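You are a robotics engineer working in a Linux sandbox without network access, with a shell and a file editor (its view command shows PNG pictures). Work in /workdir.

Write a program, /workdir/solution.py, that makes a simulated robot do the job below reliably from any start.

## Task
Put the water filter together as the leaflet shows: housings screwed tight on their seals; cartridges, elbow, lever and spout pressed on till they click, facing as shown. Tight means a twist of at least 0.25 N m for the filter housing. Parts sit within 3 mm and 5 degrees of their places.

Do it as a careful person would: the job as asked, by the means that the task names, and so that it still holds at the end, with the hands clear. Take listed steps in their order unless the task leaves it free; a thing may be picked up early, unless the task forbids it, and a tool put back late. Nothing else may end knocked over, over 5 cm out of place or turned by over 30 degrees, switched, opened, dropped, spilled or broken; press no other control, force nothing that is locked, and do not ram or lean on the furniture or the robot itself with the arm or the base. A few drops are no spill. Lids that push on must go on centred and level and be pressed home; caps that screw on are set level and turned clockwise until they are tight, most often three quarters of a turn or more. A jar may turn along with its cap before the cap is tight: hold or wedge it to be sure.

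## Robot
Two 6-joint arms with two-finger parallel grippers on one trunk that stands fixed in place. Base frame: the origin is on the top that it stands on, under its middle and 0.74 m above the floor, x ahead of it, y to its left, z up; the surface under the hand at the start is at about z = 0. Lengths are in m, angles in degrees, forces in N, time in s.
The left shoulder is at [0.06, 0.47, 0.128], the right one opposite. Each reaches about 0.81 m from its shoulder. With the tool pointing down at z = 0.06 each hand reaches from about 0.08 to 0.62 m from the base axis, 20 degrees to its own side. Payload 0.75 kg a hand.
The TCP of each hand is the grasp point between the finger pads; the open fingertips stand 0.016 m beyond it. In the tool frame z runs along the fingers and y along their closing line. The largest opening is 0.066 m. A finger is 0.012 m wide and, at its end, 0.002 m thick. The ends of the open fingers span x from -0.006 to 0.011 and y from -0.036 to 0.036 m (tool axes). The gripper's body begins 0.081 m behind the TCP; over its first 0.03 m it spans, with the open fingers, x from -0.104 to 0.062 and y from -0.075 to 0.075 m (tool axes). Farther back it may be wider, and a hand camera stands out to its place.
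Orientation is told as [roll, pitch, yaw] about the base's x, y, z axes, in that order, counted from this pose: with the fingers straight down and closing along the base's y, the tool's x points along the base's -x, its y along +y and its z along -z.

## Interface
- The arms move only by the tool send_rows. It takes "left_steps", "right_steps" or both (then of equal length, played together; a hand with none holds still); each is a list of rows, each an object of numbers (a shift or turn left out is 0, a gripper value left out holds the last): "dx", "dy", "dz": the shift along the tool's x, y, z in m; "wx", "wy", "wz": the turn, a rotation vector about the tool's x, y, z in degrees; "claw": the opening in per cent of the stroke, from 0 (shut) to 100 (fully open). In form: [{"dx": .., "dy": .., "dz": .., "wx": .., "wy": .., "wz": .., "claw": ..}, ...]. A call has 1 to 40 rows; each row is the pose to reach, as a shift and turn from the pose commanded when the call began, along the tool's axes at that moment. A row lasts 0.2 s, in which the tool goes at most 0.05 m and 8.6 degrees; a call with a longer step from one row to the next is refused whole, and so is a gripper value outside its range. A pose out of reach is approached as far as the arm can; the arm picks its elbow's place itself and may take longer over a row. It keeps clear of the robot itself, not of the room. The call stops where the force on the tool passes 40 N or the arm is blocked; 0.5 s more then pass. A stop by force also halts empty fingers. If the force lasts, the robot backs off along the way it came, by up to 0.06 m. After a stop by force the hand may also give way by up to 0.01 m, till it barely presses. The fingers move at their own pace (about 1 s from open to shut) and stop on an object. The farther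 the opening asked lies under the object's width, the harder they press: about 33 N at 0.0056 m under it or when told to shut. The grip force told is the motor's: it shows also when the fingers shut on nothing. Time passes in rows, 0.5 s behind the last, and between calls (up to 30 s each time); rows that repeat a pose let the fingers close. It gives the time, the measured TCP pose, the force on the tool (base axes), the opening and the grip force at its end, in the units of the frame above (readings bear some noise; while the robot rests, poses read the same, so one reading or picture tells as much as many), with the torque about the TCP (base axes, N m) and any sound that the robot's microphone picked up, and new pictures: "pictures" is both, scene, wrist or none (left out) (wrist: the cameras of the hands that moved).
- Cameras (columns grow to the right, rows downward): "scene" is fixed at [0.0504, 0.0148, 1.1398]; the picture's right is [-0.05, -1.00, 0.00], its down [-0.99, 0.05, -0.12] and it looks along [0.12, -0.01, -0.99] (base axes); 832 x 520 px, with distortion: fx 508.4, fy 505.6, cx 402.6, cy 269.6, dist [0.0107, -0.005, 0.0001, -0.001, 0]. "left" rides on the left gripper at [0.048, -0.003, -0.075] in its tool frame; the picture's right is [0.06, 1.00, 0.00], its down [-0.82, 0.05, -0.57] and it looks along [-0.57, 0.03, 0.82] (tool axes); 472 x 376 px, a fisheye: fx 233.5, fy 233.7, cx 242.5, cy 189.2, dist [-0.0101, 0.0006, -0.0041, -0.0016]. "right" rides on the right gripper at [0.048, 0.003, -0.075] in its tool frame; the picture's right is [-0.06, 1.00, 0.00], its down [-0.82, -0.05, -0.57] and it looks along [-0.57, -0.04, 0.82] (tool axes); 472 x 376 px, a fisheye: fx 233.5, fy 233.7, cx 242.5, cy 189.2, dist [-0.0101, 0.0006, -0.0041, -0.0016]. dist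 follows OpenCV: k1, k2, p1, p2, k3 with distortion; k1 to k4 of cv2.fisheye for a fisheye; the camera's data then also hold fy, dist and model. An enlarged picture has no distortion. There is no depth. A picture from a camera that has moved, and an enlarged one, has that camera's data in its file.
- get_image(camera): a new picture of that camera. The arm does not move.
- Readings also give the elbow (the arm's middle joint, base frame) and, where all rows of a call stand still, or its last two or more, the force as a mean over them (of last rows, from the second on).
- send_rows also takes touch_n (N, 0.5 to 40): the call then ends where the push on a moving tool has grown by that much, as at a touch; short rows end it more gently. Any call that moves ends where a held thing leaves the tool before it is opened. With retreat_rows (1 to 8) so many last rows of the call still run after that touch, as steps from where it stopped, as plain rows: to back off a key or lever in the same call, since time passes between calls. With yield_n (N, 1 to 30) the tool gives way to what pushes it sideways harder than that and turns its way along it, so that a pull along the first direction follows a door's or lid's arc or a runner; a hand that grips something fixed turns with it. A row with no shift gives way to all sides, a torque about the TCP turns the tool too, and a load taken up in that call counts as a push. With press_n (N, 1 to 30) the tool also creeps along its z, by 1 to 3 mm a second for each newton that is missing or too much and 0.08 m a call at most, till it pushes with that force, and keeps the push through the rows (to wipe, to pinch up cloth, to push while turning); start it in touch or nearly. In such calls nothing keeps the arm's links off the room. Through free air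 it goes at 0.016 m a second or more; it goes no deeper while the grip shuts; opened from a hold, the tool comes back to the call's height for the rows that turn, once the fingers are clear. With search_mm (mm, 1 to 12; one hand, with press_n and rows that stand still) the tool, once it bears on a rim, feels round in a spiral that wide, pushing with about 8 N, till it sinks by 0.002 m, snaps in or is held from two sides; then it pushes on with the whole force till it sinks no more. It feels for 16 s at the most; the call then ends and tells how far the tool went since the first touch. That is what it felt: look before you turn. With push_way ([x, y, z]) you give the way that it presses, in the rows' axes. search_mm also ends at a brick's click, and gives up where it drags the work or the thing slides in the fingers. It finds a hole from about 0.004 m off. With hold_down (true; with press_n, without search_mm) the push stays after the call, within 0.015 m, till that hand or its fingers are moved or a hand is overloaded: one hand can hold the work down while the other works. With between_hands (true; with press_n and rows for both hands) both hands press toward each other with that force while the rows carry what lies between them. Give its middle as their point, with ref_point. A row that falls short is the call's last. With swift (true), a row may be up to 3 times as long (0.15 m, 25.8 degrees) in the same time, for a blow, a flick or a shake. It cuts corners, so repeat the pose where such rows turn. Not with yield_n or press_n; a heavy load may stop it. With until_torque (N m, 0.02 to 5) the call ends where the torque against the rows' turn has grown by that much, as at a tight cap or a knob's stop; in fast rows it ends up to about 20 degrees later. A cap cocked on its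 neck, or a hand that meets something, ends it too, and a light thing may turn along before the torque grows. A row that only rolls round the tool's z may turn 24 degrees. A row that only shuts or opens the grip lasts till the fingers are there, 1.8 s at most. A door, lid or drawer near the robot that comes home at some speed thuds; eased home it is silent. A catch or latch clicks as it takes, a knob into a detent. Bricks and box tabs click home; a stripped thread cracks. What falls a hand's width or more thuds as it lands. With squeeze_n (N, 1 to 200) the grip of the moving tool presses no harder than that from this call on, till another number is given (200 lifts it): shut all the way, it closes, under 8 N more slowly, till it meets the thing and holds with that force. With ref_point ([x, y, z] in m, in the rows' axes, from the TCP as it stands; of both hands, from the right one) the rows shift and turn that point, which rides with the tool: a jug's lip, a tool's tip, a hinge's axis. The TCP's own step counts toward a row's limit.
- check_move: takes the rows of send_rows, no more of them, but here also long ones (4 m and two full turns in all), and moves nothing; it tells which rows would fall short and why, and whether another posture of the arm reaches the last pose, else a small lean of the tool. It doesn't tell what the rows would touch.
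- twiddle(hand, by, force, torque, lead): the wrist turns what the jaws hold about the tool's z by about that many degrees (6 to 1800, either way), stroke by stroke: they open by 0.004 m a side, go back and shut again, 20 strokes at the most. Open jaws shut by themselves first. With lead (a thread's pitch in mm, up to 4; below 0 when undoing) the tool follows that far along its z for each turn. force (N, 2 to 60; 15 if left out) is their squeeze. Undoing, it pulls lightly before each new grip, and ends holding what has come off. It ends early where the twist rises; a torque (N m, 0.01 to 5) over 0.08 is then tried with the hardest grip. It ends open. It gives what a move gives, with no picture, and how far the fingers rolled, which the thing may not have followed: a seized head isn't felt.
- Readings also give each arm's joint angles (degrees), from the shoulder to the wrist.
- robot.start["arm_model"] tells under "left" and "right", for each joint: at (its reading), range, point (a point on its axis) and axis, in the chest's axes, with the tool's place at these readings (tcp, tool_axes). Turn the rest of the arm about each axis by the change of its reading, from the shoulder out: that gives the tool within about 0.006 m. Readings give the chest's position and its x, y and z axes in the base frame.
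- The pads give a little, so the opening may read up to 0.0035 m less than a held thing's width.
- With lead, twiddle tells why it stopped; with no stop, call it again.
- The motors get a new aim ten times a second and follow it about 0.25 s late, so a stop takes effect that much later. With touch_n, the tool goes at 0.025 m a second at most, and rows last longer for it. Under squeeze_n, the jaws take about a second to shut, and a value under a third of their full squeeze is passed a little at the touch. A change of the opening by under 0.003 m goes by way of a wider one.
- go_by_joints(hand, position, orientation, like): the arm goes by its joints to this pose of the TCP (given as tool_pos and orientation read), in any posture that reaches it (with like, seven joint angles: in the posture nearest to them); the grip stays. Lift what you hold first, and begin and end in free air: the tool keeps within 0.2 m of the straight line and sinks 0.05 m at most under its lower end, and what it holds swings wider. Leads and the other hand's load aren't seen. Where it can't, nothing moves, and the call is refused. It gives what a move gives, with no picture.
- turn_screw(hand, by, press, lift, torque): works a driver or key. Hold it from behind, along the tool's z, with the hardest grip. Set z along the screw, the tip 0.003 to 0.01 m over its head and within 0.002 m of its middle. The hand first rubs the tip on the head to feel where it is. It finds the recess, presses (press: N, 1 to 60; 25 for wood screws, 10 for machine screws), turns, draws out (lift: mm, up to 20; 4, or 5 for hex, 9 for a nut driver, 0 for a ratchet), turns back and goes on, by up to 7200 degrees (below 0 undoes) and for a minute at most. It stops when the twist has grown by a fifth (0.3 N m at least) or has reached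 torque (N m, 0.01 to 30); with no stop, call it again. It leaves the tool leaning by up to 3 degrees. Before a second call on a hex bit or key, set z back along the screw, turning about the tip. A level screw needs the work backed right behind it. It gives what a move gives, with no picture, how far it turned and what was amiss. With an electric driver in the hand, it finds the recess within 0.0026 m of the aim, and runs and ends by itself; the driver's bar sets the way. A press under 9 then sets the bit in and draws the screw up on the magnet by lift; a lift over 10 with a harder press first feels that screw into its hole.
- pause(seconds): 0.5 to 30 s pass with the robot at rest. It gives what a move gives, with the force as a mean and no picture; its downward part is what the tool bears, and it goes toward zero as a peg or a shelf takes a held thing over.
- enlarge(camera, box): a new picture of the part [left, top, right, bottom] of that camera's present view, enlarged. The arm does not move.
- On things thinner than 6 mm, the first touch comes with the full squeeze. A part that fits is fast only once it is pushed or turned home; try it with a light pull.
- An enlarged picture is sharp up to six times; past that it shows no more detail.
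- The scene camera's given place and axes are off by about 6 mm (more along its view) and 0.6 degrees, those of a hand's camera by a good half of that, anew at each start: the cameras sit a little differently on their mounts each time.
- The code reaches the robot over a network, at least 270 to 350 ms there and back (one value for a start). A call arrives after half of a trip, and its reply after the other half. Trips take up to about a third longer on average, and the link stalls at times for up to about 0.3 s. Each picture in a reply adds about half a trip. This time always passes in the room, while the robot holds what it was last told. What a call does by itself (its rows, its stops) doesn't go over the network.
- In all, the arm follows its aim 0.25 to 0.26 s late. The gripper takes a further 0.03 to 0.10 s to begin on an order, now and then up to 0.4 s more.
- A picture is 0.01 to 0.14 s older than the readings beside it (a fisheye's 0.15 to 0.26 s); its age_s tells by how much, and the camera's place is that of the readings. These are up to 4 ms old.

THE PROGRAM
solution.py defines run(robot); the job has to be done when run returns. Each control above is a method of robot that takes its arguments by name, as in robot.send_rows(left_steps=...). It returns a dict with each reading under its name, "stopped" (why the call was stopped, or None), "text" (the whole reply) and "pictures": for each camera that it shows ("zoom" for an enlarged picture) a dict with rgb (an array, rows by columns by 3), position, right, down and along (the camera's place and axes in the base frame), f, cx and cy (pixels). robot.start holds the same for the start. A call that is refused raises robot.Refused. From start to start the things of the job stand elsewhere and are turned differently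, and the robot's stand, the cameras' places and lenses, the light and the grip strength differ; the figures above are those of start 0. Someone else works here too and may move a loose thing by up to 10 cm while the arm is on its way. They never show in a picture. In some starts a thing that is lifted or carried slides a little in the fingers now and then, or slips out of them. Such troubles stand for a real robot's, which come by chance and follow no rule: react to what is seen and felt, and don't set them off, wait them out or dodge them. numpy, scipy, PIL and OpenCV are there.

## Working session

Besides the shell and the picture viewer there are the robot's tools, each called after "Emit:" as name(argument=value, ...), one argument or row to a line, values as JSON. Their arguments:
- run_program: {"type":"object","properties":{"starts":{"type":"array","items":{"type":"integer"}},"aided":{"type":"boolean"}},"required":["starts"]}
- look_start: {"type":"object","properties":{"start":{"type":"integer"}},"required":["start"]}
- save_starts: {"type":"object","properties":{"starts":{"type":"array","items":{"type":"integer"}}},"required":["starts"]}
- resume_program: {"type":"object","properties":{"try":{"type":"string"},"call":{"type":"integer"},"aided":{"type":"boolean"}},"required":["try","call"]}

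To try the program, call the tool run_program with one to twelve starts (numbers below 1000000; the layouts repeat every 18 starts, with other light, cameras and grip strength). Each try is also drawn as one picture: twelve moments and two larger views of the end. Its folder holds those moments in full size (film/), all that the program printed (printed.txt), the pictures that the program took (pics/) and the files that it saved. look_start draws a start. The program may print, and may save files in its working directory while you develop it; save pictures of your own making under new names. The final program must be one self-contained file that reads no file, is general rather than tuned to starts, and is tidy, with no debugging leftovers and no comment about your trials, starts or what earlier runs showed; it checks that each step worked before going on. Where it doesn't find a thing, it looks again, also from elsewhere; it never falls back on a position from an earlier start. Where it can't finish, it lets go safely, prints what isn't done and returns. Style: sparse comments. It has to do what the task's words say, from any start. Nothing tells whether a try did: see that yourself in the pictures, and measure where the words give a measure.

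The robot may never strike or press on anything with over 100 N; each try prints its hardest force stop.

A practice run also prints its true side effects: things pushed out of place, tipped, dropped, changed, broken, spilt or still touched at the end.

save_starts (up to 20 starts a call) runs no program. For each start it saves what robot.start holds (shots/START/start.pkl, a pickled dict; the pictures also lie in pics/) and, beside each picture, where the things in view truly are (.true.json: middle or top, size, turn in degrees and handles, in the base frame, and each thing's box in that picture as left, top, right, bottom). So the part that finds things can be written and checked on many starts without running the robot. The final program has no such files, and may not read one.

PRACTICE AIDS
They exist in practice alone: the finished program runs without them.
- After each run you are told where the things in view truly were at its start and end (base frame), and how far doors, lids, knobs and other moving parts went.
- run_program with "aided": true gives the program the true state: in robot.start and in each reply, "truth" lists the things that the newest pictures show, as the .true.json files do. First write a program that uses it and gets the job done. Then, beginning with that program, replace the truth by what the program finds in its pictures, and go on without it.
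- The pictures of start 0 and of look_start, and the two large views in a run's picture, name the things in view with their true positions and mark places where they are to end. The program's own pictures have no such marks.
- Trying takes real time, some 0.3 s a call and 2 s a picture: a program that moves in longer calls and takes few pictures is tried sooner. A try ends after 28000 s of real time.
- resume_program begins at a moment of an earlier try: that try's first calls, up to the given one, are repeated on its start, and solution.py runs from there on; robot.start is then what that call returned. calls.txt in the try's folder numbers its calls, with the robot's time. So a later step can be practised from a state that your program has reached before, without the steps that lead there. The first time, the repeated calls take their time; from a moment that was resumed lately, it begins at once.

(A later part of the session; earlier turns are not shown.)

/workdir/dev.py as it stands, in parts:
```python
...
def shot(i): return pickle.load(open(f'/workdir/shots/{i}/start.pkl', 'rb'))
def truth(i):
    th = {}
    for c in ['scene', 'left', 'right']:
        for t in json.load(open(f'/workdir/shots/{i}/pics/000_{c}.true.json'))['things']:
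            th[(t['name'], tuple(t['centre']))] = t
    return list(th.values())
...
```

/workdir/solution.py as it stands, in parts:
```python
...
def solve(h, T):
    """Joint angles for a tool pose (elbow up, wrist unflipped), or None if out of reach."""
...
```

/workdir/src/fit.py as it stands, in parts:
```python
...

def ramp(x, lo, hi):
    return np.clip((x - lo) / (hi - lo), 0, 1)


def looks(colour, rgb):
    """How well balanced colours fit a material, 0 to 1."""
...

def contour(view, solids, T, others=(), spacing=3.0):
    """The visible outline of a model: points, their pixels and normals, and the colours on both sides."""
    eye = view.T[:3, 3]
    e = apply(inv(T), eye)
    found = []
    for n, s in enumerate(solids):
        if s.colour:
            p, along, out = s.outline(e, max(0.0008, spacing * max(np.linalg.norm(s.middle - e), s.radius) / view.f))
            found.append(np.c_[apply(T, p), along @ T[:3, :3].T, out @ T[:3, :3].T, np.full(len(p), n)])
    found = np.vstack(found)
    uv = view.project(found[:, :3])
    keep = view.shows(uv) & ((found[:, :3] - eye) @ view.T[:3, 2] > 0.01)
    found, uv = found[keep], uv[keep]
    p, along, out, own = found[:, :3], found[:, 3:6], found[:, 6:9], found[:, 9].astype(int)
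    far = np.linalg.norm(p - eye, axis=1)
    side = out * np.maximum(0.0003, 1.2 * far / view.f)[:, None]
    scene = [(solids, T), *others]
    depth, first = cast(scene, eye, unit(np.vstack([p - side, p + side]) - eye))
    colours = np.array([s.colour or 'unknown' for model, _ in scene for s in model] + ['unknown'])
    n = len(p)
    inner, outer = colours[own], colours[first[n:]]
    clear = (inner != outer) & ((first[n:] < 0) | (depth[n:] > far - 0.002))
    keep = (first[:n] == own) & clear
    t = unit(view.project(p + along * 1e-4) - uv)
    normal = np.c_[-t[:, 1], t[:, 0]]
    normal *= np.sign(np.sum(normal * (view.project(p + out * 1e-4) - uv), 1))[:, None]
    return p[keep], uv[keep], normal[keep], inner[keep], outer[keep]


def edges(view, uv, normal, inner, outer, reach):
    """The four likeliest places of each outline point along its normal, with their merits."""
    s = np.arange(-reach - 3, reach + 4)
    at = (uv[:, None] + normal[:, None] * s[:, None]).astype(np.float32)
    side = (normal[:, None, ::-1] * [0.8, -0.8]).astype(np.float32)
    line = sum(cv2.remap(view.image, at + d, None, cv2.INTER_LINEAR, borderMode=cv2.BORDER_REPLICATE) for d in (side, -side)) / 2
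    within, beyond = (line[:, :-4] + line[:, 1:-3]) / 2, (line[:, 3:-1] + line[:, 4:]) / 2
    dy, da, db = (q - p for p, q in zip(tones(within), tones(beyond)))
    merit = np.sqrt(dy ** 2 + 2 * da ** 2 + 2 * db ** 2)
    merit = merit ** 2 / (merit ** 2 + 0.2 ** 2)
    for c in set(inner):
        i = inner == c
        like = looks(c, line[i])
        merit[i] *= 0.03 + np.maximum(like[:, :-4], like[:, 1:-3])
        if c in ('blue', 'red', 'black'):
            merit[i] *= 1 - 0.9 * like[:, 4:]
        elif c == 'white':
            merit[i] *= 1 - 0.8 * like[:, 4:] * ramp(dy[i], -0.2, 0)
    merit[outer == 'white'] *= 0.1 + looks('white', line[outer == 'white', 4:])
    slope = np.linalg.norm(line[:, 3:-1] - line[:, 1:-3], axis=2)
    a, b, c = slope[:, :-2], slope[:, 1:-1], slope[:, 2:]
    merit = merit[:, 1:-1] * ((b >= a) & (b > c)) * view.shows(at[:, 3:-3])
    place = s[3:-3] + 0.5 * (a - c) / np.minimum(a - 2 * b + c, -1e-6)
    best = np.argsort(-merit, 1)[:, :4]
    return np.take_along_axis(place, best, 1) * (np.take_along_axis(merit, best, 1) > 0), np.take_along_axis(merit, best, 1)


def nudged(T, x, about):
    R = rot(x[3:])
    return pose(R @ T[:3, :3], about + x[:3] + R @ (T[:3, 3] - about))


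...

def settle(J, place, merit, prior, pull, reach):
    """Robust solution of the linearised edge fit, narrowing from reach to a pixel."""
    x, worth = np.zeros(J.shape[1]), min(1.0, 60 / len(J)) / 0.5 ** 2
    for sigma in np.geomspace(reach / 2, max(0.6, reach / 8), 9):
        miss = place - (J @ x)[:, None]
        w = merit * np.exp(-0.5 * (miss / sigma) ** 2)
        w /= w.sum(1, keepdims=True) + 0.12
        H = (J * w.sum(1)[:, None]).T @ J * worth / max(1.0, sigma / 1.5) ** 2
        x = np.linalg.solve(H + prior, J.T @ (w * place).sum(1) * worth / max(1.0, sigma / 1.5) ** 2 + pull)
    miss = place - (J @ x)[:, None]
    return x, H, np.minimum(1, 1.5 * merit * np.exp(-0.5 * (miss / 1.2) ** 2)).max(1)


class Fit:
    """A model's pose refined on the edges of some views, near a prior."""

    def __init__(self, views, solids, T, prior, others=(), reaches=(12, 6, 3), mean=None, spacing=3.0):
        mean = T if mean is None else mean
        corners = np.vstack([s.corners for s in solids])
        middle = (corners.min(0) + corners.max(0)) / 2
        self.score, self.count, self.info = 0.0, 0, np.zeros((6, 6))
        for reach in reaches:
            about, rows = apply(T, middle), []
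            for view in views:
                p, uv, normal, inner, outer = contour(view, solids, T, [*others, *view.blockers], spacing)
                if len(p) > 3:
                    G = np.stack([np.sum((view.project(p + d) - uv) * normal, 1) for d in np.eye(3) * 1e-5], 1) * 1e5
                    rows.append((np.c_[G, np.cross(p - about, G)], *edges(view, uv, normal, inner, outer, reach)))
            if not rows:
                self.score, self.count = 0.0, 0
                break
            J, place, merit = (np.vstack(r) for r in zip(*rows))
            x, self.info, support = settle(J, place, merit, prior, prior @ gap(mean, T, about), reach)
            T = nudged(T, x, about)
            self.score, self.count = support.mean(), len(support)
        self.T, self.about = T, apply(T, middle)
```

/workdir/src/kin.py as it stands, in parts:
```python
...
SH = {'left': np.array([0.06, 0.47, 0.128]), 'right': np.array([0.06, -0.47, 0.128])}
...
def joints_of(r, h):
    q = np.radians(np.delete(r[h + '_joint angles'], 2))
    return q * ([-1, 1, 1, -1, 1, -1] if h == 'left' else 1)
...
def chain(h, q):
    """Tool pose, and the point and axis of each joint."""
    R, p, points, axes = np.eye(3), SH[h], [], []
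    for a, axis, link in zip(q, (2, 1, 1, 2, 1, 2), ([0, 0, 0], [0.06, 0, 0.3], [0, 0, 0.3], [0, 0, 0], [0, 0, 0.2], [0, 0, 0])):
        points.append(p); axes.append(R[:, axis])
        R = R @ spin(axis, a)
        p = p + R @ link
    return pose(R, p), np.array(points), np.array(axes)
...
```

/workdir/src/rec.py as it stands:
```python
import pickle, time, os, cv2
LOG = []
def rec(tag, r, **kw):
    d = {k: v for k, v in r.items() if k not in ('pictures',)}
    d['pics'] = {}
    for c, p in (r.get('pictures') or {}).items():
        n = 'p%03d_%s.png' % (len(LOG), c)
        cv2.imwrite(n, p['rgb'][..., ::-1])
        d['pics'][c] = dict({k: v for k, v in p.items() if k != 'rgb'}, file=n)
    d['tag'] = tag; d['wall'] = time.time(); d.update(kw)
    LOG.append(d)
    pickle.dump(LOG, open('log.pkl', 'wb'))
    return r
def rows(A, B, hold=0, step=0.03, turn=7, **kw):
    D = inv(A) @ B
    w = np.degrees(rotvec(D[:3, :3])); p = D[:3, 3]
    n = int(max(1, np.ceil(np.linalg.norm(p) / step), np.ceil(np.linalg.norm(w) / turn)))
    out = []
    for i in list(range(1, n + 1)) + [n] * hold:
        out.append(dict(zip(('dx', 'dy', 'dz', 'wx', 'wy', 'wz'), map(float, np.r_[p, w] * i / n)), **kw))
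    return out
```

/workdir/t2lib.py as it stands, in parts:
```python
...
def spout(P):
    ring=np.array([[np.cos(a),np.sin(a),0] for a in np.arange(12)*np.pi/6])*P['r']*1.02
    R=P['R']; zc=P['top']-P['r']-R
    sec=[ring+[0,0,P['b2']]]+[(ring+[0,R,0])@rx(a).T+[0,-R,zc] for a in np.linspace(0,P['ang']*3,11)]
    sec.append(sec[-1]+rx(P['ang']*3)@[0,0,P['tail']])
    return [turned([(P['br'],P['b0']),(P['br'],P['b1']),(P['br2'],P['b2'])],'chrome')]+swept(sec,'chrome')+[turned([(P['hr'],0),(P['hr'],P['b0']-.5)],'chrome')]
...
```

```bash
cd /workdir; cat > t9.py <<'E'
from dev import *
d=shot(0)
print([k for k in d])
for j in d['arm_model']['right'].get('joints',[]) if isinstance(d['arm_model']['right'],dict) else d['arm_model']['right']: print(j)
print({k:v for k,v in d['pictures']['left'].items() if k!='rgb'})
for i in range(0,18,3):
    d=shot(i)
    print(i,[np.round(1000*(chain(h,joints_of(d,h))[0][:3,3]-d[h+'_tool_pos']),1) for h in SH], d['chest position'])
L=pickle.load(open('runs/007_start9/log.pkl','rb'))
l=L[4]; print({k:v for k,v in l.items() if k not in('pics','truth','cmd','text')}); print(l['text'][:900]); print(L[3]['truth'][:2] if 'truth' in L[3] else None)
E
python t9.py; cat runs/007_start9/calls.txt | head -8; ls runs/007_start9 runs/007_start9/pics | head -20
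```

```text
['stopped', 'text', 't', 'left_tool_pos', 'left_orientation', 'left_wrist_force', 'left_wrist_torque', 'left_gripper_width', 'left_grasp_force', 'left_joint angles', 'left_elbow', 'right_tool_pos', 'right_orientation', 'right_wrist_force', 'right_wrist_torque', 'right_gripper_width', 'right_grasp_force', 'right_joint angles', 'right_elbow', 'chest position', 'chest axes', 'pictures', 'arm_model']
{'position': array([0.2689, 0.1555, 0.2998]), 'right': array([-0.06  ,  0.9982,  0.0101]), 'down': array([0.8216, 0.0436, 0.5685]), 'along': array([ 0.567 ,  0.0424, -0.8227]), 'f': 233.5, 'cx': 242.5, 'cy': 189.2, 'fy': 233.7, 'dist': array([-0.0101,  0.0006, -0.0041, -0.0016]), 'model': 'fisheye', 'age_s': 0.225}
0 [array([ 0.2, -0.1, -0.3]), array([0.4, 0.1, 0.2])] [0.0001, 0.0001, 0.1281]
3 [array([-0.2, -0.9, -1. ]), array([-0.2,  0.5, -0.7])] [-0.0001, 0.0, 0.128]
6 [array([-0.4, -0.4, -0.8]), array([-0. ,  0.2, -0.4])] [-0.0, -0.0001, 0.1279]
9 [array([ 0.2, -0.4, -0.5]), array([-0. ,  0.4, -1. ])] [0.0, -0.0001, 0.1279]
12 [array([-0. , -0.5, -1. ]), array([-0.3,  0.4, -0.4])] [-0.0002, -0.0001, 0.128]
15 [array([ 0. ,  0.1, -0.1]), array([ 0.1,  0.3, -0.5])] [0.0002, -0.0, 0.1278]
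{'stopped': None, 't': 9.2, 'left_tool_pos': [0.2013, 0.1141, 0.2452], 'left_orientation': [-0.6, 0.6, -111.4], 'left_wrist_force': [-4.5, 13.8, -8.5], 'left_mean force': [-4.58, 13.04, -7.91], 'left_wrist_torque': [-0.26, -0.05, -0.01], 'left_gripper_width': 0.066, 'left_grasp_force': 0.1, 'left_joint angles': [68.4, 5.3, 0.0, 80.1, 0.0, 95.4, -43.1], 'left_elbow': [0.0893, 0.3896, 0.4235], 'right_tool_pos': [0.2729, -0.4396, 0.376], 'right_orientation': [0.1, -19.1, 5.0], 'right_wrist_force': [2.8, 1.3, 4.3], 'right_mean force': [3.51, 1.8, 4.11], 'right_wrist_torque': [-0.06, 0.02, -0.08], 'right_gripper_width': 0.0659, 'right_grasp_force': 0.0, 'right_joint angles': [9.3, -32.1, 0.0, 91.9, -1.3, 101.2, 3.8], 'right_elbow': [-0.0495, -0.486, 0.4147], "left joints allow a turn about the tool's z of": [130.0, -210.0], 'chest position': [0.0, -0.0001, 0.1279], 'chest axes': [[1.0, 0.0, 0.0], [0.0, 1.0, 0.0], [0.0, 0.0, 1.0]], 'tag': 'move', 'wall': 1797909503.5597694, 'hand': 'left'}
t: 9.2
left_tool_pos: [0.2013, 0.1141, 0.2452]
left_orientation: [-0.6, 0.6, -111.4]
left_wrist_force: [-4.5, 13.8, -8.5]
left_mean force: [-4.58, 13.04, -7.91]
left_wrist_torque: [-0.26, -0.05, -0.01]
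left_gripper_width: 0.066
left_grasp_force: 0.1
left_joint angles: [68.4, 5.3, 0.0, 80.1, 0.0, 95.4, -43.1]
left_elbow: [0.0893, 0.3896, 0.4235]
right_tool_pos: [0.2729, -0.4396, 0.376]
right_orientation: [0.1, -19.1, 5.0]
right_wrist_force: [2.8, 1.3, 4.3]
right_mean force: [3.51, 1.8, 4.11]
right_wrist_torque: [-0.06, 0.02, -0.08]
right_gripper_width: 0.0659
right_grasp_force: 0.0
right_joint angles: [9.3, -32.1, 0.0, 91.9, -1.3, 101.2, 3.8]
right_elbow: [-0.0495, -0.486, 0.4147]
left joints allow a turn about the tool's z of: [130.0, -210.0]
chest position: [0.0, -0.0001, 0.1279]
chest axes: [[1.0, 0.0, 0.0], [0.0, 1.0, 0.0], [0.0, 0.0, 1.0]]
[{'name': 'water filter foot', 'centre': [0.244, 0.02, 0.03], 'size': [0.22, 0.15, 0.06], 'yaw': 110.0, 'tilt': 0, 'foot_top_z': [0.0, 0.06]}, {'name': 'filter seal', 'centre': [0.194, 0.366, 0.015], 'size': [0.059, 0.059, 0.004], 'yaw': 96.0, 'tilt': 0, 'foot_top_z': [0.013, 0.017]}]
1 1.9 s go_by_joints
2 4.4 s go_by_joints
3 4.8 s get_image
4 9.2 s send_rows
5 9.6 s get_image
6 13.0 s send_rows
7 13.3 s get_image
8 17.4 s send_rows
runs/007_start9:
calls.txt
film
film.png
log.pkl
p000_left.png
p000_right.png
p000_scene.png
p003_left.png
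p005_left.png
p007_left.png
p009_left.png
p011_left.png
p013_left.png
p015_left.png
p017_left.png
p019_left.png
p021_left.png
p023_left.png
p025_left.png
```

```bash
cd /workdir; cat > t10.py <<'E'
from dev import *
short={'water filter foot':'B','filter seal':'o','inlet elbow':'E','flow lever':'L','sediment cartridge':'S','carbon cartridge':'C','filter housing':'H','filter spout':'P'}
for i in range(18):
    print(i,' '.join('%s(%d,%d%s)'%(short[t['name']],t['centre'][0]*100,t['centre'][1]*100,';%d'%t['yaw'] if short[t['name']] in 'BELP' else '') for t in sorted(truth(i),key=lambda t:t['name']) if t['name'] in short))
E
python t10.py
```

```text
0 C(39,46) H(23,-20) H(55,-26) o(26,41) o(26,30) P(38,-27;-99) L(16,-28;96) E(32,17;-122) S(44,7) B(30,2;94)
1 C(59,41) H(22,-28) H(25,-18) o(27,48) o(27,37) P(37,-21;-94) L(15,0;38) E(48,38;57) S(44,50) B(35,8;-48)
2 C(18,34) H(34,-15) H(25,-30) o(27,45) o(27,34) P(40,-23;-93) L(33,-4;84) E(49,43;21) S(41,41) B(27,9;2)
3 C(3,23) H(46,-16) H(26,-31) o(28,33) o(28,22) P(40,-38;-81) L(18,-12;95) E(47,0;-83) S(42,37) B(33,-3;-92)
4 C(17,5) H(48,-29) H(21,-22) o(20,37) o(19,26) P(35,-31;-93) L(19,-35;163) E(30,19;-176) S(46,33) B(31,-3;-92)
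5 C(36,52) H(39,-5) H(35,-40) o(22,38) o(22,27) P(33,-30;-90) L(23,-11;146) E(37,3;48) S(36,38) B(24,6;-91)
6 C(29,0) H(21,-14) H(38,-28) o(25,36) o(25,25) P(39,-35;-92) L(52,-41;-160) E(38,31;-155) S(11,11) B(41,-7;-86)
7 C(37,21) H(30,-30) H(40,-22) o(22,28) o(24,17) P(36,-40;-90) L(41,-7;129) E(37,2;-81) S(9,27) B(22,-7;114)
8 C(35,34) H(41,-8) H(31,-36) o(27,44) o(27,33) P(38,-27;-83) L(20,-35;-96) E(43,43;167) S(38,41) B(30,8;38)
9 C(27,37) H(52,-26) H(30,-40) o(19,36) o(20,25) P(33,-30;-91) L(33,-21;-25) E(27,19;60) S(37,42) B(24,2;110)
10 C(40,57) H(40,-4) H(33,-21) o(24,41) o(25,30) P(38,-29;-85) L(19,16;-64) E(54,36;23) S(42,45) B(37,10;7)
11 C(19,4) H(22,-20) H(24,-33) o(26,42) o(26,31) P(37,-29;-100) L(11,-6;-94) E(34,31;-33) S(62,36) B(38,11;175)
12 C(53,16) H(46,-8) H(43,-21) o(24,30) o(24,19) P(41,-40;-90) L(31,-32;108) E(63,23;-80) S(39,32) B(28,-6;-96)
13 C(31,56) H(32,-35) H(15,-11) o(27,43) o(27,32) P(42,-25;-93) L(20,3;61) E(48,13;-154) S(59,33) B(33,5;-95)
14 C(42,2) H(15,-18) H(42,-10) o(28,41) o(29,30) P(42,-31;-88) L(18,-30;-2) E(46,10;166) S(41,37) B(22,2;-75)
15 C(42,25) H(16,-15) H(54,-21) o(25,52) o(25,41) P(38,-26;-100) L(46,-1;-161) E(47,16;34) S(35,50) B(28,8;180)
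16 C(38,-3) H(8,-23) H(24,-37) o(19,39) o(19,28) P(36,-30;-90) L(23,-21;-165) E(49,31;32) S(42,10) B(20,2;38)
17 C(41,-7) H(40,2) H(23,-26) o(22,33) o(22,22) P(35,-39;-105) L(40,-14;-180) E(14,29;-75) S(34,44) B(19,-2;-64)
```

```bash
cd /workdir; python - <<'E'
from dev import *
d=shot(0)
print(d['arm_model']['right'])
print(d['arm_model']['left'])
E
```

```text
{'at': [60.64, 20.43, 0.0, 52.34, 0.01, 107.98, 60.53], 'range': [[-175.0, 175.0], [-104.0, 70.0], [0.0, 0.0], [2.0, 178.0], [-175.0, 175.0], [-105.0, 126.0], [-175.0, 175.0]], 'point': [[0.06, -0.47, -0.048], [0.06, -0.47, 0.0], [0.06, -0.47, 0.0], [0.1387, -0.3301, 0.2604], [0.2324, -0.1636, 0.3196], [0.2792, -0.0804, 0.3492], [0.2785, -0.0816, 0.2445]], 'axis': [[0.0, 0.0, 1.0], [-0.8716, 0.4903, 0.0], [0.0, 0.0, 0.0], [-0.8716, 0.4903, 0.0], [0.4683, 0.8324, 0.2962], [-0.8716, 0.4903, 0.0001], [-0.0065, -0.0113, -0.9999]], 'slides': [False, False, False, False, False, False, False], 'tcp': [0.278, -0.0826, 0.1495], 'tool_axes': [[-1.0, -0.0011, 0.0057], [-0.0012, 0.9999, -0.0113], [-0.0057, -0.0113, -0.9999]]}
{'at': [50.5, 9.14, 0.0, 78.76, 0.01, 92.8, 50.34], 'range': [[-175.0, 175.0], [-104.0, 70.0], [0.0, 0.0], [2.0, 178.0], [-175.0, 175.0], [-105.0, 126.0], [-175.0, 175.0]], 'point': [[0.06, 0.47, -0.048], [0.06, 0.47, 0.0], [0.06, 0.47, 0.0], [0.1277, 0.3879, 0.2868], [0.2548, 0.2336, 0.2941], [0.3184, 0.1565, 0.2978], [0.3176, 0.1575, 0.193]], 'axis': [[0.0, 0.0, -1.0], [0.7716, 0.6361, 0.0], [0.0, 0.0, 0.0], [0.7716, 0.6361, 0.0], [-0.6357, 0.7711, -0.0367], [0.7716, 0.6361, -0.0002], [0.0079, -0.0093, 0.9999]], 'slides': [False, False, False, False, False, False, False], 'tcp': [0.3169, 0.1584, 0.098], 'tool_axes': [[-1.0, 0.0019, 0.0071], [0.002, 1.0, 0.0093], [-0.0071, 0.0093, -0.9999]]}
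```

```bash
cd /workdir; mkdir -p old && cp -r src old/ && mv t[0-9]*.py shape.py old/ && rm src/exp*.py src/rec.py
cat > src/kin.py <<'E'
"""Puts the water filter together: seals, elbow, lever, cartridges, housings and spout."""
import cv2
import numpy as np
from scipy.sparse.csgraph import dijkstra
from scipy.spatial import ConvexHull
from scipy.spatial.transform import Rotation

X, Y, Z = np.eye(3)


# ---- Geometry

def unit(v):
    return v / (np.linalg.norm(v, axis=-1, keepdims=True) + 1e-12)


def ramp(x, lo, hi):
    return np.clip((x - lo) / (hi - lo), 0, 1)


def rot(v):
    return Rotation.from_rotvec(v).as_matrix()


def rotvec(R):
    return Rotation.from_matrix(R).as_rotvec()


def spin(axis, angle):
    i, j = (axis + 1) % 3, (axis + 2) % 3
    R = np.zeros(np.shape(angle) + (3, 3))
    R[..., axis, axis] = 1
    R[..., i, i] = R[..., j, j] = np.cos(angle)
    R[..., j, i], R[..., i, j] = np.sin(angle), -np.sin(angle)
    return R


def rx(degrees):
    return spin(0, np.radians(degrees))


def ry(degrees):
    return spin(1, np.radians(degrees))


def rz(degrees):
    return spin(2, np.radians(degrees))


def pose(R=np.eye(3), p=(0, 0, 0)):
    T = np.zeros(np.broadcast_shapes(np.shape(R)[:-2], np.shape(p)[:-1]) + (4, 4))
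    T[..., :3, :3], T[..., :3, 3], T[..., 3, 3] = R, p, 1
    return T


def inv(T):
    return np.linalg.inv(T)


def apply(T, p):
    return np.asarray(p) @ T[:3, :3].T + T[:3, 3]


def raised(T, height):
    return pose(p=np.multiply.outer(height, Z)) @ T


def backed(T, distance):
    return T @ pose(p=np.multiply.outer(distance, -Z))


def nudged(T, x, about):
    R = rot(x[3:])
    return pose(R @ T[:3, :3], about + x[:3] + R @ (T[:3, 3] - about))


def gap(T, start, about):
    """The shift of a point, and the turn about it, that lead from start to T."""
    return np.r_[apply(T @ inv(start), about) - about, rotvec(T[:3, :3] @ start[:3, :3].T)]


def heading(v):
    return np.degrees(np.arctan2(v[1], v[0]))


def angle_between(a, b):
    return np.degrees(np.arccos(np.clip(np.sum(unit(a) * unit(b), -1), -1, 1)))


def spread(shift, turn, R=np.eye(3)):
    """Covariance of a pose from its deviations (m, degrees) along the axes R."""
    A = np.kron(np.eye(2), R) * np.r_[np.broadcast_to(shift, 3), np.radians(np.broadcast_to(turn, 3))]
    return A @ A.T


# ---- Arm kinematics

SHOULDER = {'left': np.array([0.06, 0.47, 0.128]), 'right': np.array([0.06, -0.47, 0.128])}
LINKS = ((2, (0, 0, 0)), (1, (0.06, 0, 0.3)), (1, (0, 0, 0.3)), (2, (0, 0, 0)), (1, (0, 0, 0.2)), (2, (0, 0, 0)))
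LIMITS = np.array([[-130, -95, 30, -162, -80, -166], [130, 63, 165, 162, 118, 166]])
DOWN = np.diag([-1.0, 1, -1])
STROKE = 0.066


def chain(side, q):
    """The frames of the six joints; the last one is the tool's."""
    R, p, frames = np.eye(3), SHOULDER[side], []
    for k, (axis, link) in enumerate(LINKS):
        R = R @ spin(axis, q[..., k])
        frames.append(pose(R, p))
        p = p + R @ link
    return frames


def tool_at(side, q):
    return chain(side, q)[-1]


def postures(side, T):
    """Joint angles for tool poses, with the wrist bent down and bent up; NaN out of reach."""
    w = T[..., :3, 3] - 0.2 * T[..., :3, 2] - SHOULDER[side]
    r, upper, kink = np.hypot(w[..., 0], w[..., 1]), np.hypot(0.06, 0.3), np.arctan2(0.06, 0.3)
    cos = (r * r + w[..., 2] ** 2 - upper ** 2 - 0.09) / (0.6 * upper)
    bend = np.arccos(np.where(np.abs(cos) < 1, cos, np.nan))
    waist = np.arctan2(w[..., 1], w[..., 0])
    shoulder = np.arctan2(r, w[..., 2]) - np.arctan2(0.3 * np.sin(bend), upper + 0.3 * np.cos(bend)) - kink
    W = np.swapaxes(spin(2, waist) @ spin(1, shoulder + bend + kink), -1, -2) @ T[..., :3, :3]
    return np.stack([np.stack([waist, shoulder, bend + kink, np.arctan2(s * W[..., 1, 2], s * W[..., 0, 2]),
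                               s * np.arccos(np.clip(W[..., 2, 2], -1, 1)),
                               np.arctan2(s * W[..., 2, 1], -s * W[..., 2, 0])], -1) for s in (1, -1)])


def posture_near(side, T, like):
    q = like + (postures(side, T) - like + np.pi) % (2 * np.pi) - np.pi
    far = np.abs(q - like).sum(-1)
    return np.where((far[1] < far[0])[..., None], q[1], q[0])


def strain(q):
    """A cost that grows toward the joints' limits and is infinite beyond them."""
    d = np.degrees(q)
    room = np.minimum(d - LIMITS[0], LIMITS[1] - d)
    room[..., 4] = np.minimum(room[..., 4], np.maximum(98 - d[..., 4], 120 - np.abs(d[..., 5])))
    return np.where(room.min(-1) > 0, np.sum(ramp(room, 22, 0) ** 2, -1), np.inf)


def straight(side, q, T, about=None):
    """Joint angles along the straight way from q to the tool pose T."""
    start = tool_at(side, q)
    about = start[:3, 3] if about is None else about
    way, path = gap(T, start, about), [q]
    steps = int(max(np.linalg.norm(way[:3]) / 0.008, np.linalg.norm(way[3:]) / 0.06)) + 1
    for k in range(1, steps + 1):
        path.append(posture_near(side, nudged(start, way * k / steps, about), path[-1]))
    return np.array(path)
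E
cat > src/cam.py <<'E'


# ---- Cameras

class View:
    """A picture in balanced colours, with the pose of its camera."""

    def __init__(self, picture, gain, side=None, reading=None):
        self.rgb, self.gain, self.side, self.reading = picture['rgb'], gain, side, reading
        self.image = self.rgb.astype(np.float32) * np.float32(gain)
        self.f, self.fy = picture['f'], picture.get('fy', picture['f'])
        self.centre = np.array([picture['cx'], picture['cy']])
        self.model, self.k = picture.get('model'), np.array(picture.get('dist', []), float)
        U, _, V = np.linalg.svd(np.c_[picture['right'], picture['down'], picture['along']])
        self.T = self.told = pose(U @ V, picture['position'])
        self.blockers = []

    def pixels(self, c):
        x, y, z, k = c[..., 0], c[..., 1], c[..., 2], self.k
        if self.model == 'fisheye':
            r = np.hypot(x, y) + 1e-12
            a = np.minimum(np.arctan2(r, z), 1.45)
            s = a * (1 + a**2 * (k[0] + a**2 * (k[1] + a**2 * (k[2] + a**2 * k[3])))) / r
            x, y = x * s, y * s
        else:
            z = np.maximum(z, 1e-4)
            x, y = x / z, y / z
            if self.model:
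                r2 = np.minimum(x * x + y * y, 3)
                s = 1 + r2 * (k[0] + r2 * (k[1] + r2 * k[4]))
                x, y = (x * s + 2 * k[2] * x * y + k[3] * (r2 + 2 * x * x),
                        y * s + 2 * k[3] * x * y + k[2] * (r2 + 2 * y * y))
        return np.stack([x * self.f, y * self.fy], -1) + self.centre

    def project(self, p):
        return self.pixels((np.asarray(p) - self.T[:3, 3]) @ self.T[:3, :3])

    def rays(self, uv):
        def lift(m):
            if self.model != 'fisheye':
                return np.concatenate([m, np.ones_like(m[..., :1])], -1)
            a = np.linalg.norm(m, axis=-1, keepdims=True) + 1e-12
            return np.concatenate([m * np.sin(a) / a, np.cos(a)], -1)

        m = (uv - self.centre) / [self.f, self.fy]
        for _ in range(5 if self.model else 0):
            m = m + (uv - self.pixels(lift(m))) / [self.f, self.fy]
        return unit(lift(m) @ self.T[:3, :3].T)

    def on_plane(self, uv, z):
        d = self.rays(uv)
        return self.T[:3, 3] + d * ((z - self.T[2, 3]) / np.minimum(d[..., 2], -1e-3))[..., None]

    def shows(self, uv, margin=3):
        h, w = self.rgb.shape[:2]
        inside = np.all((uv > margin) & (uv < np.array([w, h]) - 1 - margin), -1)
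        if self.model == 'fisheye':
            inside &= np.linalg.norm(uv - self.centre, axis=-1) < 1.02 * self.f
        return inside
E
cat > src/solid.py <<'E'


# ---- Models

class Solid:
    """A convex piece of a model, from corners in mm. One without a colour has no outline to fit."""

    def __init__(self, corners, colour=None):
        p = np.asarray(corners, float) / 1000
        hull = ConvexHull(p)
        eq, self.colour = hull.equations, colour
        face, k = np.divmod(np.arange(3 * len(eq)), 3)
        other = hull.neighbors.ravel()
        keep = (face < other) & (np.sum(eq[face, :3] * eq[other, :3], 1) < 1 - 1e-7)
        face, other, k = face[keep], other[keep], k[keep]
        self.a, self.b = p[hull.simplices[face, (k + 1) % 3]], p[hull.simplices[face, (k + 2) % 3]]
        self.sides = eq[face], eq[other]
        self.planes = eq[np.unique(np.round(eq, 6) + 0.0, axis=0, return_index=True)[1]]
        self.corners = p[hull.vertices]
        self.middle, self.half = (p.min(0) + p.max(0)) / 2, np.ptp(p, axis=0) / 2
        self.radius = np.linalg.norm(p - self.middle, axis=1).max()

    def hit(self, eye, rays):
        depth = np.full(len(rays), np.inf)
        to = self.middle - eye
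        near = np.flatnonzero(to @ to - (rays @ to) ** 2 < self.radius ** 2)
        if len(near):
            slope = rays[near] @ self.planes[:, :3].T
            t = -(self.planes[:, :3] @ eye + self.planes[:, 3]) / (slope + 1e-15)
            enter, leave = np.where(slope < 0, t, 0).max(1), np.where(slope < 0, np.inf, t).min(1)
            depth[near] = np.where((enter < leave) & (enter > 0), enter, np.inf)
        return depth

    def outline(self, eye, step):
        """Points, tangents and outward directions of the silhouette."""
        front, back = (side[:, :3] @ eye + side[:, 3] > 0 for side in self.sides)
        a, b = self.a[front != back], self.b[front != back]
        length = np.linalg.norm(b - a, axis=1)
        ends = np.cumsum(length)
        s = np.arange(0.5 * step, length.sum() - 1e-9, step)
        i = np.searchsorted(ends, s)
        along = (b - a)[i] / length[i, None]
        p = b[i] - along * (ends[i] - s)[:, None]
        out = unit(np.cross(along, p - eye))
        return p, along, out * np.sign(np.sum(out * (p - self.middle), 1))[:, None]


class Model:
    def __init__(self, *solids):
        self.solids = solids
        self.corners = p = np.vstack([s.corners for s in solids])
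        self.middle, self.half = (p.min(0) + p.max(0)) / 2, np.ptp(p, axis=0) / 2
        self.radius = np.linalg.norm(p - self.middle, axis=1).max()


def turned(profile, colour=None, at=(0, 0, 0), R=np.eye(3)):
    """A solid of revolution from (radius, height) pairs."""
    a = np.arange(28) * 2 * np.pi / 28
    p = np.vstack([np.c_[1.004 * r * np.cos(a), 1.004 * r * np.sin(a), h + 0 * a] for r, h in profile])
    return Solid(p @ R.T + at, colour)


def block(lo, hi, colour=None, fillet=0.0):
    signs = np.array([(i, j, k) for i in (-1, 1) for j in (-1, 1) for k in (-1, 1)])
    core = np.where(signs < 0, lo, hi) - signs * fillet
    fan = unit(np.array([v for v in np.ndindex(3, 3, 3) if max(v) == 2], float))
    return Solid(np.vstack([c + fillet * fan * s for c, s in zip(core, signs)]), colour)


def swept(sections, colour):
    return [Solid(np.vstack(pair), colour) for pair in zip(sections[:-1], sections[1:])]


def cast(scene, eye, rays):
    """Depth and colour of the first solid that each ray meets, and its number; scene: [(model, pose)]."""
    depth, first, colours = np.full(len(rays), np.inf), np.full(len(rays), -1), []
    for model, T in scene:
        e, r = (eye - T[:3, 3]) @ T[:3, :3], rays @ T[:3, :3]
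        to = model.middle - e
        if np.any(to @ to - np.maximum(r @ to, 0) ** 2 < model.radius ** 2):
            for solid in model.solids:
                d = solid.hit(e, r)
                first[d < depth] = len(colours)
                depth = np.minimum(d, depth)
                colours.append(solid.colour or '')
    return depth, np.array(colours + [''])[first], first


def distances(points, scene, cap):
    """Distance from points to the nearest solid, where it is under cap."""
    best = np.array(cap, float)
    for model, T in scene:
        p = (points - T[:3, 3]) @ T[:3, :3]
        near = np.flatnonzero((np.abs(p - model.middle) - model.half).max(1) < best)
        for solid in model.solids if len(near) else ():
            box = np.linalg.norm(np.maximum(np.abs(p[near] - solid.middle) - solid.half, 0), axis=1)
            i, box = near[box < best[near]], box[box < best[near]]
            d = (p[i] @ solid.planes[:, :3].T + solid.planes[:, 3]).max(1)
            best[i] = np.minimum(best[i], np.where(box > 0, np.maximum(d, box), d))
    return best
E
cat > src/parts.py <<'E'


def base_model():
    necks = [solid for x in (-50, 50) for solid in (turned([(24.7, 32), (24.7, 46), (23, 48)], 'white', (x, 30, 0)),
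                                                    turned([(4.7, 48), (4.7, 58), (3.7, 60)], 'blue', (x, 30, 0)))]
    return Model(block([-110, -75, 10.5], [110, 75, 32], 'white', 6), *necks,
                 turned([(9.6, 32), (9.6, 48)], 'blue', (-72, -47, 0)),
                 turned([(11, 32), (11, 48)], None, (0, -47, 0)),
                 turned([(10, 32), (10, 38)], None, (72, -47, 0)),
                 turned([(3.3, 38), (3.3, 48), (2.1, 50)], 'brass', (72, -47, 0)))


def cartridge_model(colour):
    return Model(turned([(19, 0), (19, 13.5)], colour), turned([(18.6, 13.5), (18.6, 94)], colour),
                 turned([(19, 94), (19, 98.7), (17.7, 100)], colour))


def spout_model():
    ring = rz(np.arange(0, 360, 30)) @ [5.05, 0, 0]
    bend = [(ring + [0, 30, 0]) @ rx(a).T + [0, -30, 130] for a in range(0, 181, 18)]
    return Model(turned([(5, 0), (6, 1.5), (6, 14)], 'chrome'), turned([(10.5, 14), (10.5, 42), (6.5, 50)], 'chrome'),
                 *swept([ring + [0, 0, 50], *bend, bend[-1] - [0, 0, 19]], 'chrome'))


def tray_model(*fittings):
    rim = [np.array([[r, 0, z] for r in (12, 16) for z in (0, 10)]) @ rz(a + b).T + rz(a) @ [119, 119, 0]
           for a in range(0, 360, 90) for b in (0, 45, 90)]
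    return Model(block([-128, -128, 0], [128, 128, 4], 'grey'), *swept(rim + rim[:1], 'grey'), *fittings)


def hand_model(width):
    solids = [block([-27, -77, -112], [27, 77, -81]), block([-28, -25, -230], [28, 25, -112]),
              block([-104, -25, -160], [-25, 25, -108])]
    for s in (-1, 1):
        tip = [(x, y, 16) for x in (-2, 8.4) for y in (0, 0.5)]
        middle = [(x, y, -30) for x in (-15.7, 18.2) for y in (3.2, 18.8)]
        root = [(x, y, z) for x, z in ((-24, -50), (-24, -81), (33, -45), (33, -81)) for y in (3.2, 28)]
        solids += [Solid((np.array(corners) + [0, 500 * width, 0]) * [1, s, 1], colour)
                   for corners, colour in ((tip + middle, 'black'), (middle + root, None))]
    return Model(*solids)


MODELS = {
    'base': base_model(),
    'seal': Model(*swept([np.array([[r, 0, z] for r in (25.55, 29.6) for z in (0, 3.5)]) @ rz(a).T
                          for a in range(0, 361, 15)], 'red')),
    'elbow': Model(turned([(3.1, 0), (4, 1.3), (4, 14)], 'white'), turned([(8, 14), (8, 38), (5, 42)], 'white'),
                   turned([(7.5, 0), (7.5, 22)], 'white', (0, 0, 32), ry(-90)),
                   turned([(6, 22), (6, 26)], 'blue', (0, 0, 32), ry(-90))),
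    'lever': Model(turned([(11, 0), (11, 21), (9.5, 23)], 'blue'), block([-3.7, -40, 8.6], [3.7, -5, 22], 'blue', 1.2)),
    'sediment': cartridge_model('white'),
    'carbon': cartridge_model('black'),
    'housing': Model(turned([(29, 0), (29, 16)], 'blue'), turned([(28, 16), (28, 122)]),
                     turned([(28.9, 122), (28.9, 125.5), (25.5, 129)], 'blue'),
                     turned([(19.7, 129), (19.7, 142), (17.7, 144)], 'blue')),
    'spout': spout_model(),
    'seal tray': tray_model(*[block([x - 4, -110, 4], [x + 4, -40, 13]) for x in (-66, -44, 44, 66)],
                            turned([(10, 4), (10, 20)], None, (0, 96, 0))),
    'spout tray': tray_model(turned([(12, 4), (12, 20)], None, (0, 92, 0))),
    'leaflet': Model(Solid([(x, y, z + d) for x in (-210, 210) for y, z in ((-96.5, 0), (90, 263)) for d in (0, 2)],
                           'white')),
}
FOREARM = Model(block([-28, -28, -40], [28, 28, 330]))
UPPER_ARM = Model(Solid([(x + a, y, z) for a, z in ((0, -40), (40, 330)) for x in (-35, 45) for y in (-50, 50)]))
ROBOT_STAND = Model(turned([(55, 0), (55, 25)]), turned([(25, 0), (25, 1100)]),
                    *[solid for y in (-470, 470) for solid in (turned([(125, 0), (125, 22)], None, (60, y, 0)),
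                                                               turned([(70, 0), (70, 160)], None, (60, y, 0)))])
E
python - <<'E'
import re
s=open('/workdir/src/fit.py').read()
a=s.index('def contour'); b=s.index('def edges'); c=s.index('def nudged'); d=s.index('def settle'); e=s.index('class Fit')
head=s[:a].replace('''def ramp(x, lo, hi):
    return np.clip((x - lo) / (hi - lo), 0, 1)


''','')
contour='''def contour(view, model, T, others=(), spacing=3.0):
    """The visible outline of a model: points, their pixels and normals, and the colours on both sides."""
    eye = view.T[:3, 3]
    e, found = apply(inv(T), eye), []
    for n, s in enumerate(model.solids):
        if s.colour:
            p, along, out = s.outline(e, max(0.0008, spacing * max(np.linalg.norm(s.middle - e), s.radius) / view.f))
            found.append(np.c_[apply(T, p), along @ T[:3, :3].T, out @ T[:3, :3].T, np.full(len(p), n)])
    found = np.vstack(found)
    found = found[view.shows(view.project(found[:, :3])) & ((found[:, :3] - eye) @ view.T[:3, 2] > 0.01)]
    p, along, out, own, n = found[:, :3], found[:, 3:6], found[:, 6:9], found[:, 9], len(found)
    far, uv = np.linalg.norm(p - eye, axis=1), view.project(p)
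    side = out * np.maximum(0.0003, 1.2 * far / view.f)[:, None]
    depth, colour, first = cast([(model, T), *others], eye, unit(np.vstack([p - side, p + side]) - eye))
    keep = (first[:n] == own) & (colour[:n] != colour[n:]) & (depth[n:] > far - 0.002)
    normal = unit(view.project(p + along * 1e-4) - uv)[:, ::-1] * [-1, 1]
    normal *= np.sign(np.sum(normal * (view.project(p + out * 1e-4) - uv), 1))[:, None]
    return p[keep], uv[keep], normal[keep], colour[:n][keep], colour[n:][keep]


'''
fit='''class Fit:
    """A model's pose refined on the edges in some views; doubt is the covariance of the expected pose."""

    def __init__(self, views, model, T, doubt, others=(), reaches=(12, 6, 3), expected=None, pivot=None):
        expected, pivot = T if expected is None else expected, model.middle if pivot is None else pivot
        prior, info = np.linalg.inv(doubt), 0
        self.score, self.count = 0.0, 0
        for reach in reaches:
            about, rows = apply(T, pivot), []
            for view in views:
                p, uv, normal, inner, outer = contour(view, model, T, [*others, *view.blockers])
                if len(p) > 3:
                    G = np.stack([np.sum((view.project(p + d) - uv) * normal, 1) for d in np.eye(3) * 1e-5], 1) * 1e5
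                    rows.append((np.c_[G, np.cross(p - about, G)], *edges(view, uv, normal, inner, outer, reach)))
            if not rows:
                self.score, self.count = 0.0, 0
                break
            J, place, merit = (np.vstack(r) for r in zip(*rows))
            x, info, support = settle(J, place, merit, prior, prior @ gap(expected, T, about), reach)
            T = nudged(T, x, about)
            self.score, self.count = support.mean(), len(support)
        self.T, self.about, self.doubt = T, apply(T, pivot), np.linalg.inv(prior + info)
'''
open('/workdir/src/fit.py','w').write('\n\n# ---- Fitting models to pictures\n\n'+head+contour+s[b:c]+s[d:e]+fit)
E
cat > src/calib.py <<'E'


# ---- Calibration

class Reading:
    """What the motors of one arm tell."""

    def __init__(self, side, reply):
        self.side, self.width = side, reply[side + '_gripper_width']
        R = Rotation.from_euler('xyz', reply[side + '_orientation'], degrees=True).as_matrix()
        self.T = pose(R @ DOWN, reply[side + '_tool_pos'])
        q = np.radians(np.delete(reply[side + '_joint angles'], 2)) * ([-1, 1, 1, -1, 1, -1] if side == 'left' else 1)
        p = tool_at(side, q + np.vstack([np.zeros(6), 1e-4 * np.eye(6)]))[:, :3, 3]
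        self.q = q + np.linalg.pinv((p[1:] - p[0]).T * 1e4) @ (self.T[:3, 3] - p[0])


class Calibration:
    """A Kalman filter over the joints' zeros, the cameras' mounts and the place of the filter's base."""

    JOINTS = {'left': slice(0, 6), 'right': slice(6, 12)}
    MOUNTS = {'left': slice(12, 18), 'right': slice(18, 24), None: slice(24, 30)}
    BASE = slice(30, 33)

    def __init__(self):
        joints, mount = np.radians([1, 0.8, 0.8, 3, 2, 3]), np.r_[[0.003] * 3, np.radians([0.35] * 3)]
        scene = np.r_[0.006, 0.006, 0.01, np.radians([0.6] * 3)]
        self.x, self.P = np.zeros(33), np.diag(np.r_[joints, joints, mount, mount, scene, 1, 1, 1] ** 2)

    def zeros(self, side):
        return self.x[self.JOINTS[side]]

    def tool(self, reading, x=None):
        return tool_at(reading.side, reading.q + (self.x if x is None else x)[self.JOINTS[reading.side]])

    def camera(self, view, x=None):
        x = self.x if x is None else x
        mounted = view.told if view.side is None else inv(view.reading.T) @ view.told
        mounted = nudged(mounted, x[self.MOUNTS[view.side]], mounted[:3, 3])
        return mounted if view.side is None else self.tool(view.reading, x) @ mounted

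    def base(self, x=None):
        px, py, yaw = (self.x if x is None else x)[self.BASE]
        return pose(spin(2, yaw), (px, py, 0))

    def put_base(self, T):
        self.x[self.BASE] = T[0, 3], T[1, 3], np.radians(heading(T[:, 0]))
        self.P[self.BASE], self.P[:, self.BASE] = 0, 0
        self.loosen_base(0.03, 6)

    def loosen_base(self, shift, turn):
        self.P[self.BASE, self.BASE] += np.diag([shift, shift, np.radians(turn)]) ** 2

    def expect(self, view, where, model, x):
        """How a thing at where(x) should appear in a view: its pose, and that pose's change with x."""
        seen = [view.T @ inv(self.camera(view, y)) @ where(y) for y in x + np.vstack([0 * x, 1e-5 * np.eye(len(x))])]
        about = apply(seen[0], model.middle)
        return seen[0], np.stack([gap(T, seen[0], about) for T in seen[1:]], 1) * 1e5

    def learn(self, views, where, model, scatter, others=(), start=None, reaches=(12, 6, 3), least=0.55):
        """Fits a thing that should be at where(x) in views from one place, and learns from a good fit."""
        expected, J = self.expect(views[0], where, model, self.x)
        S = J @ self.P @ J.T + scatter
        fit = Fit(views, model, expected if start is None else start, S, others, reaches, expected)
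        miss = gap(fit.T, expected, apply(expected, model.middle))
        fit.good = fit.score > least and fit.count > 40 and miss @ np.linalg.solve(S, miss) < 40
        if fit.good:
            x = self.x + self.P @ J.T @ np.linalg.solve(S, miss)
            if np.abs(x - self.x).max() > 0.005:
                expected, J = self.expect(views[0], where, model, x)
                S = J @ self.P @ J.T + scatter
                miss = gap(fit.T, expected, apply(expected, model.middle)) + J @ (x - self.x)
            K = self.P @ J.T @ np.linalg.inv(S)
            self.x, self.P = self.x + K @ miss, self.P - K @ (S - fit.doubt) @ K.T
            for view in views:
                view.T = self.camera(view)
        return fit
E
```

```text
(no output)
```

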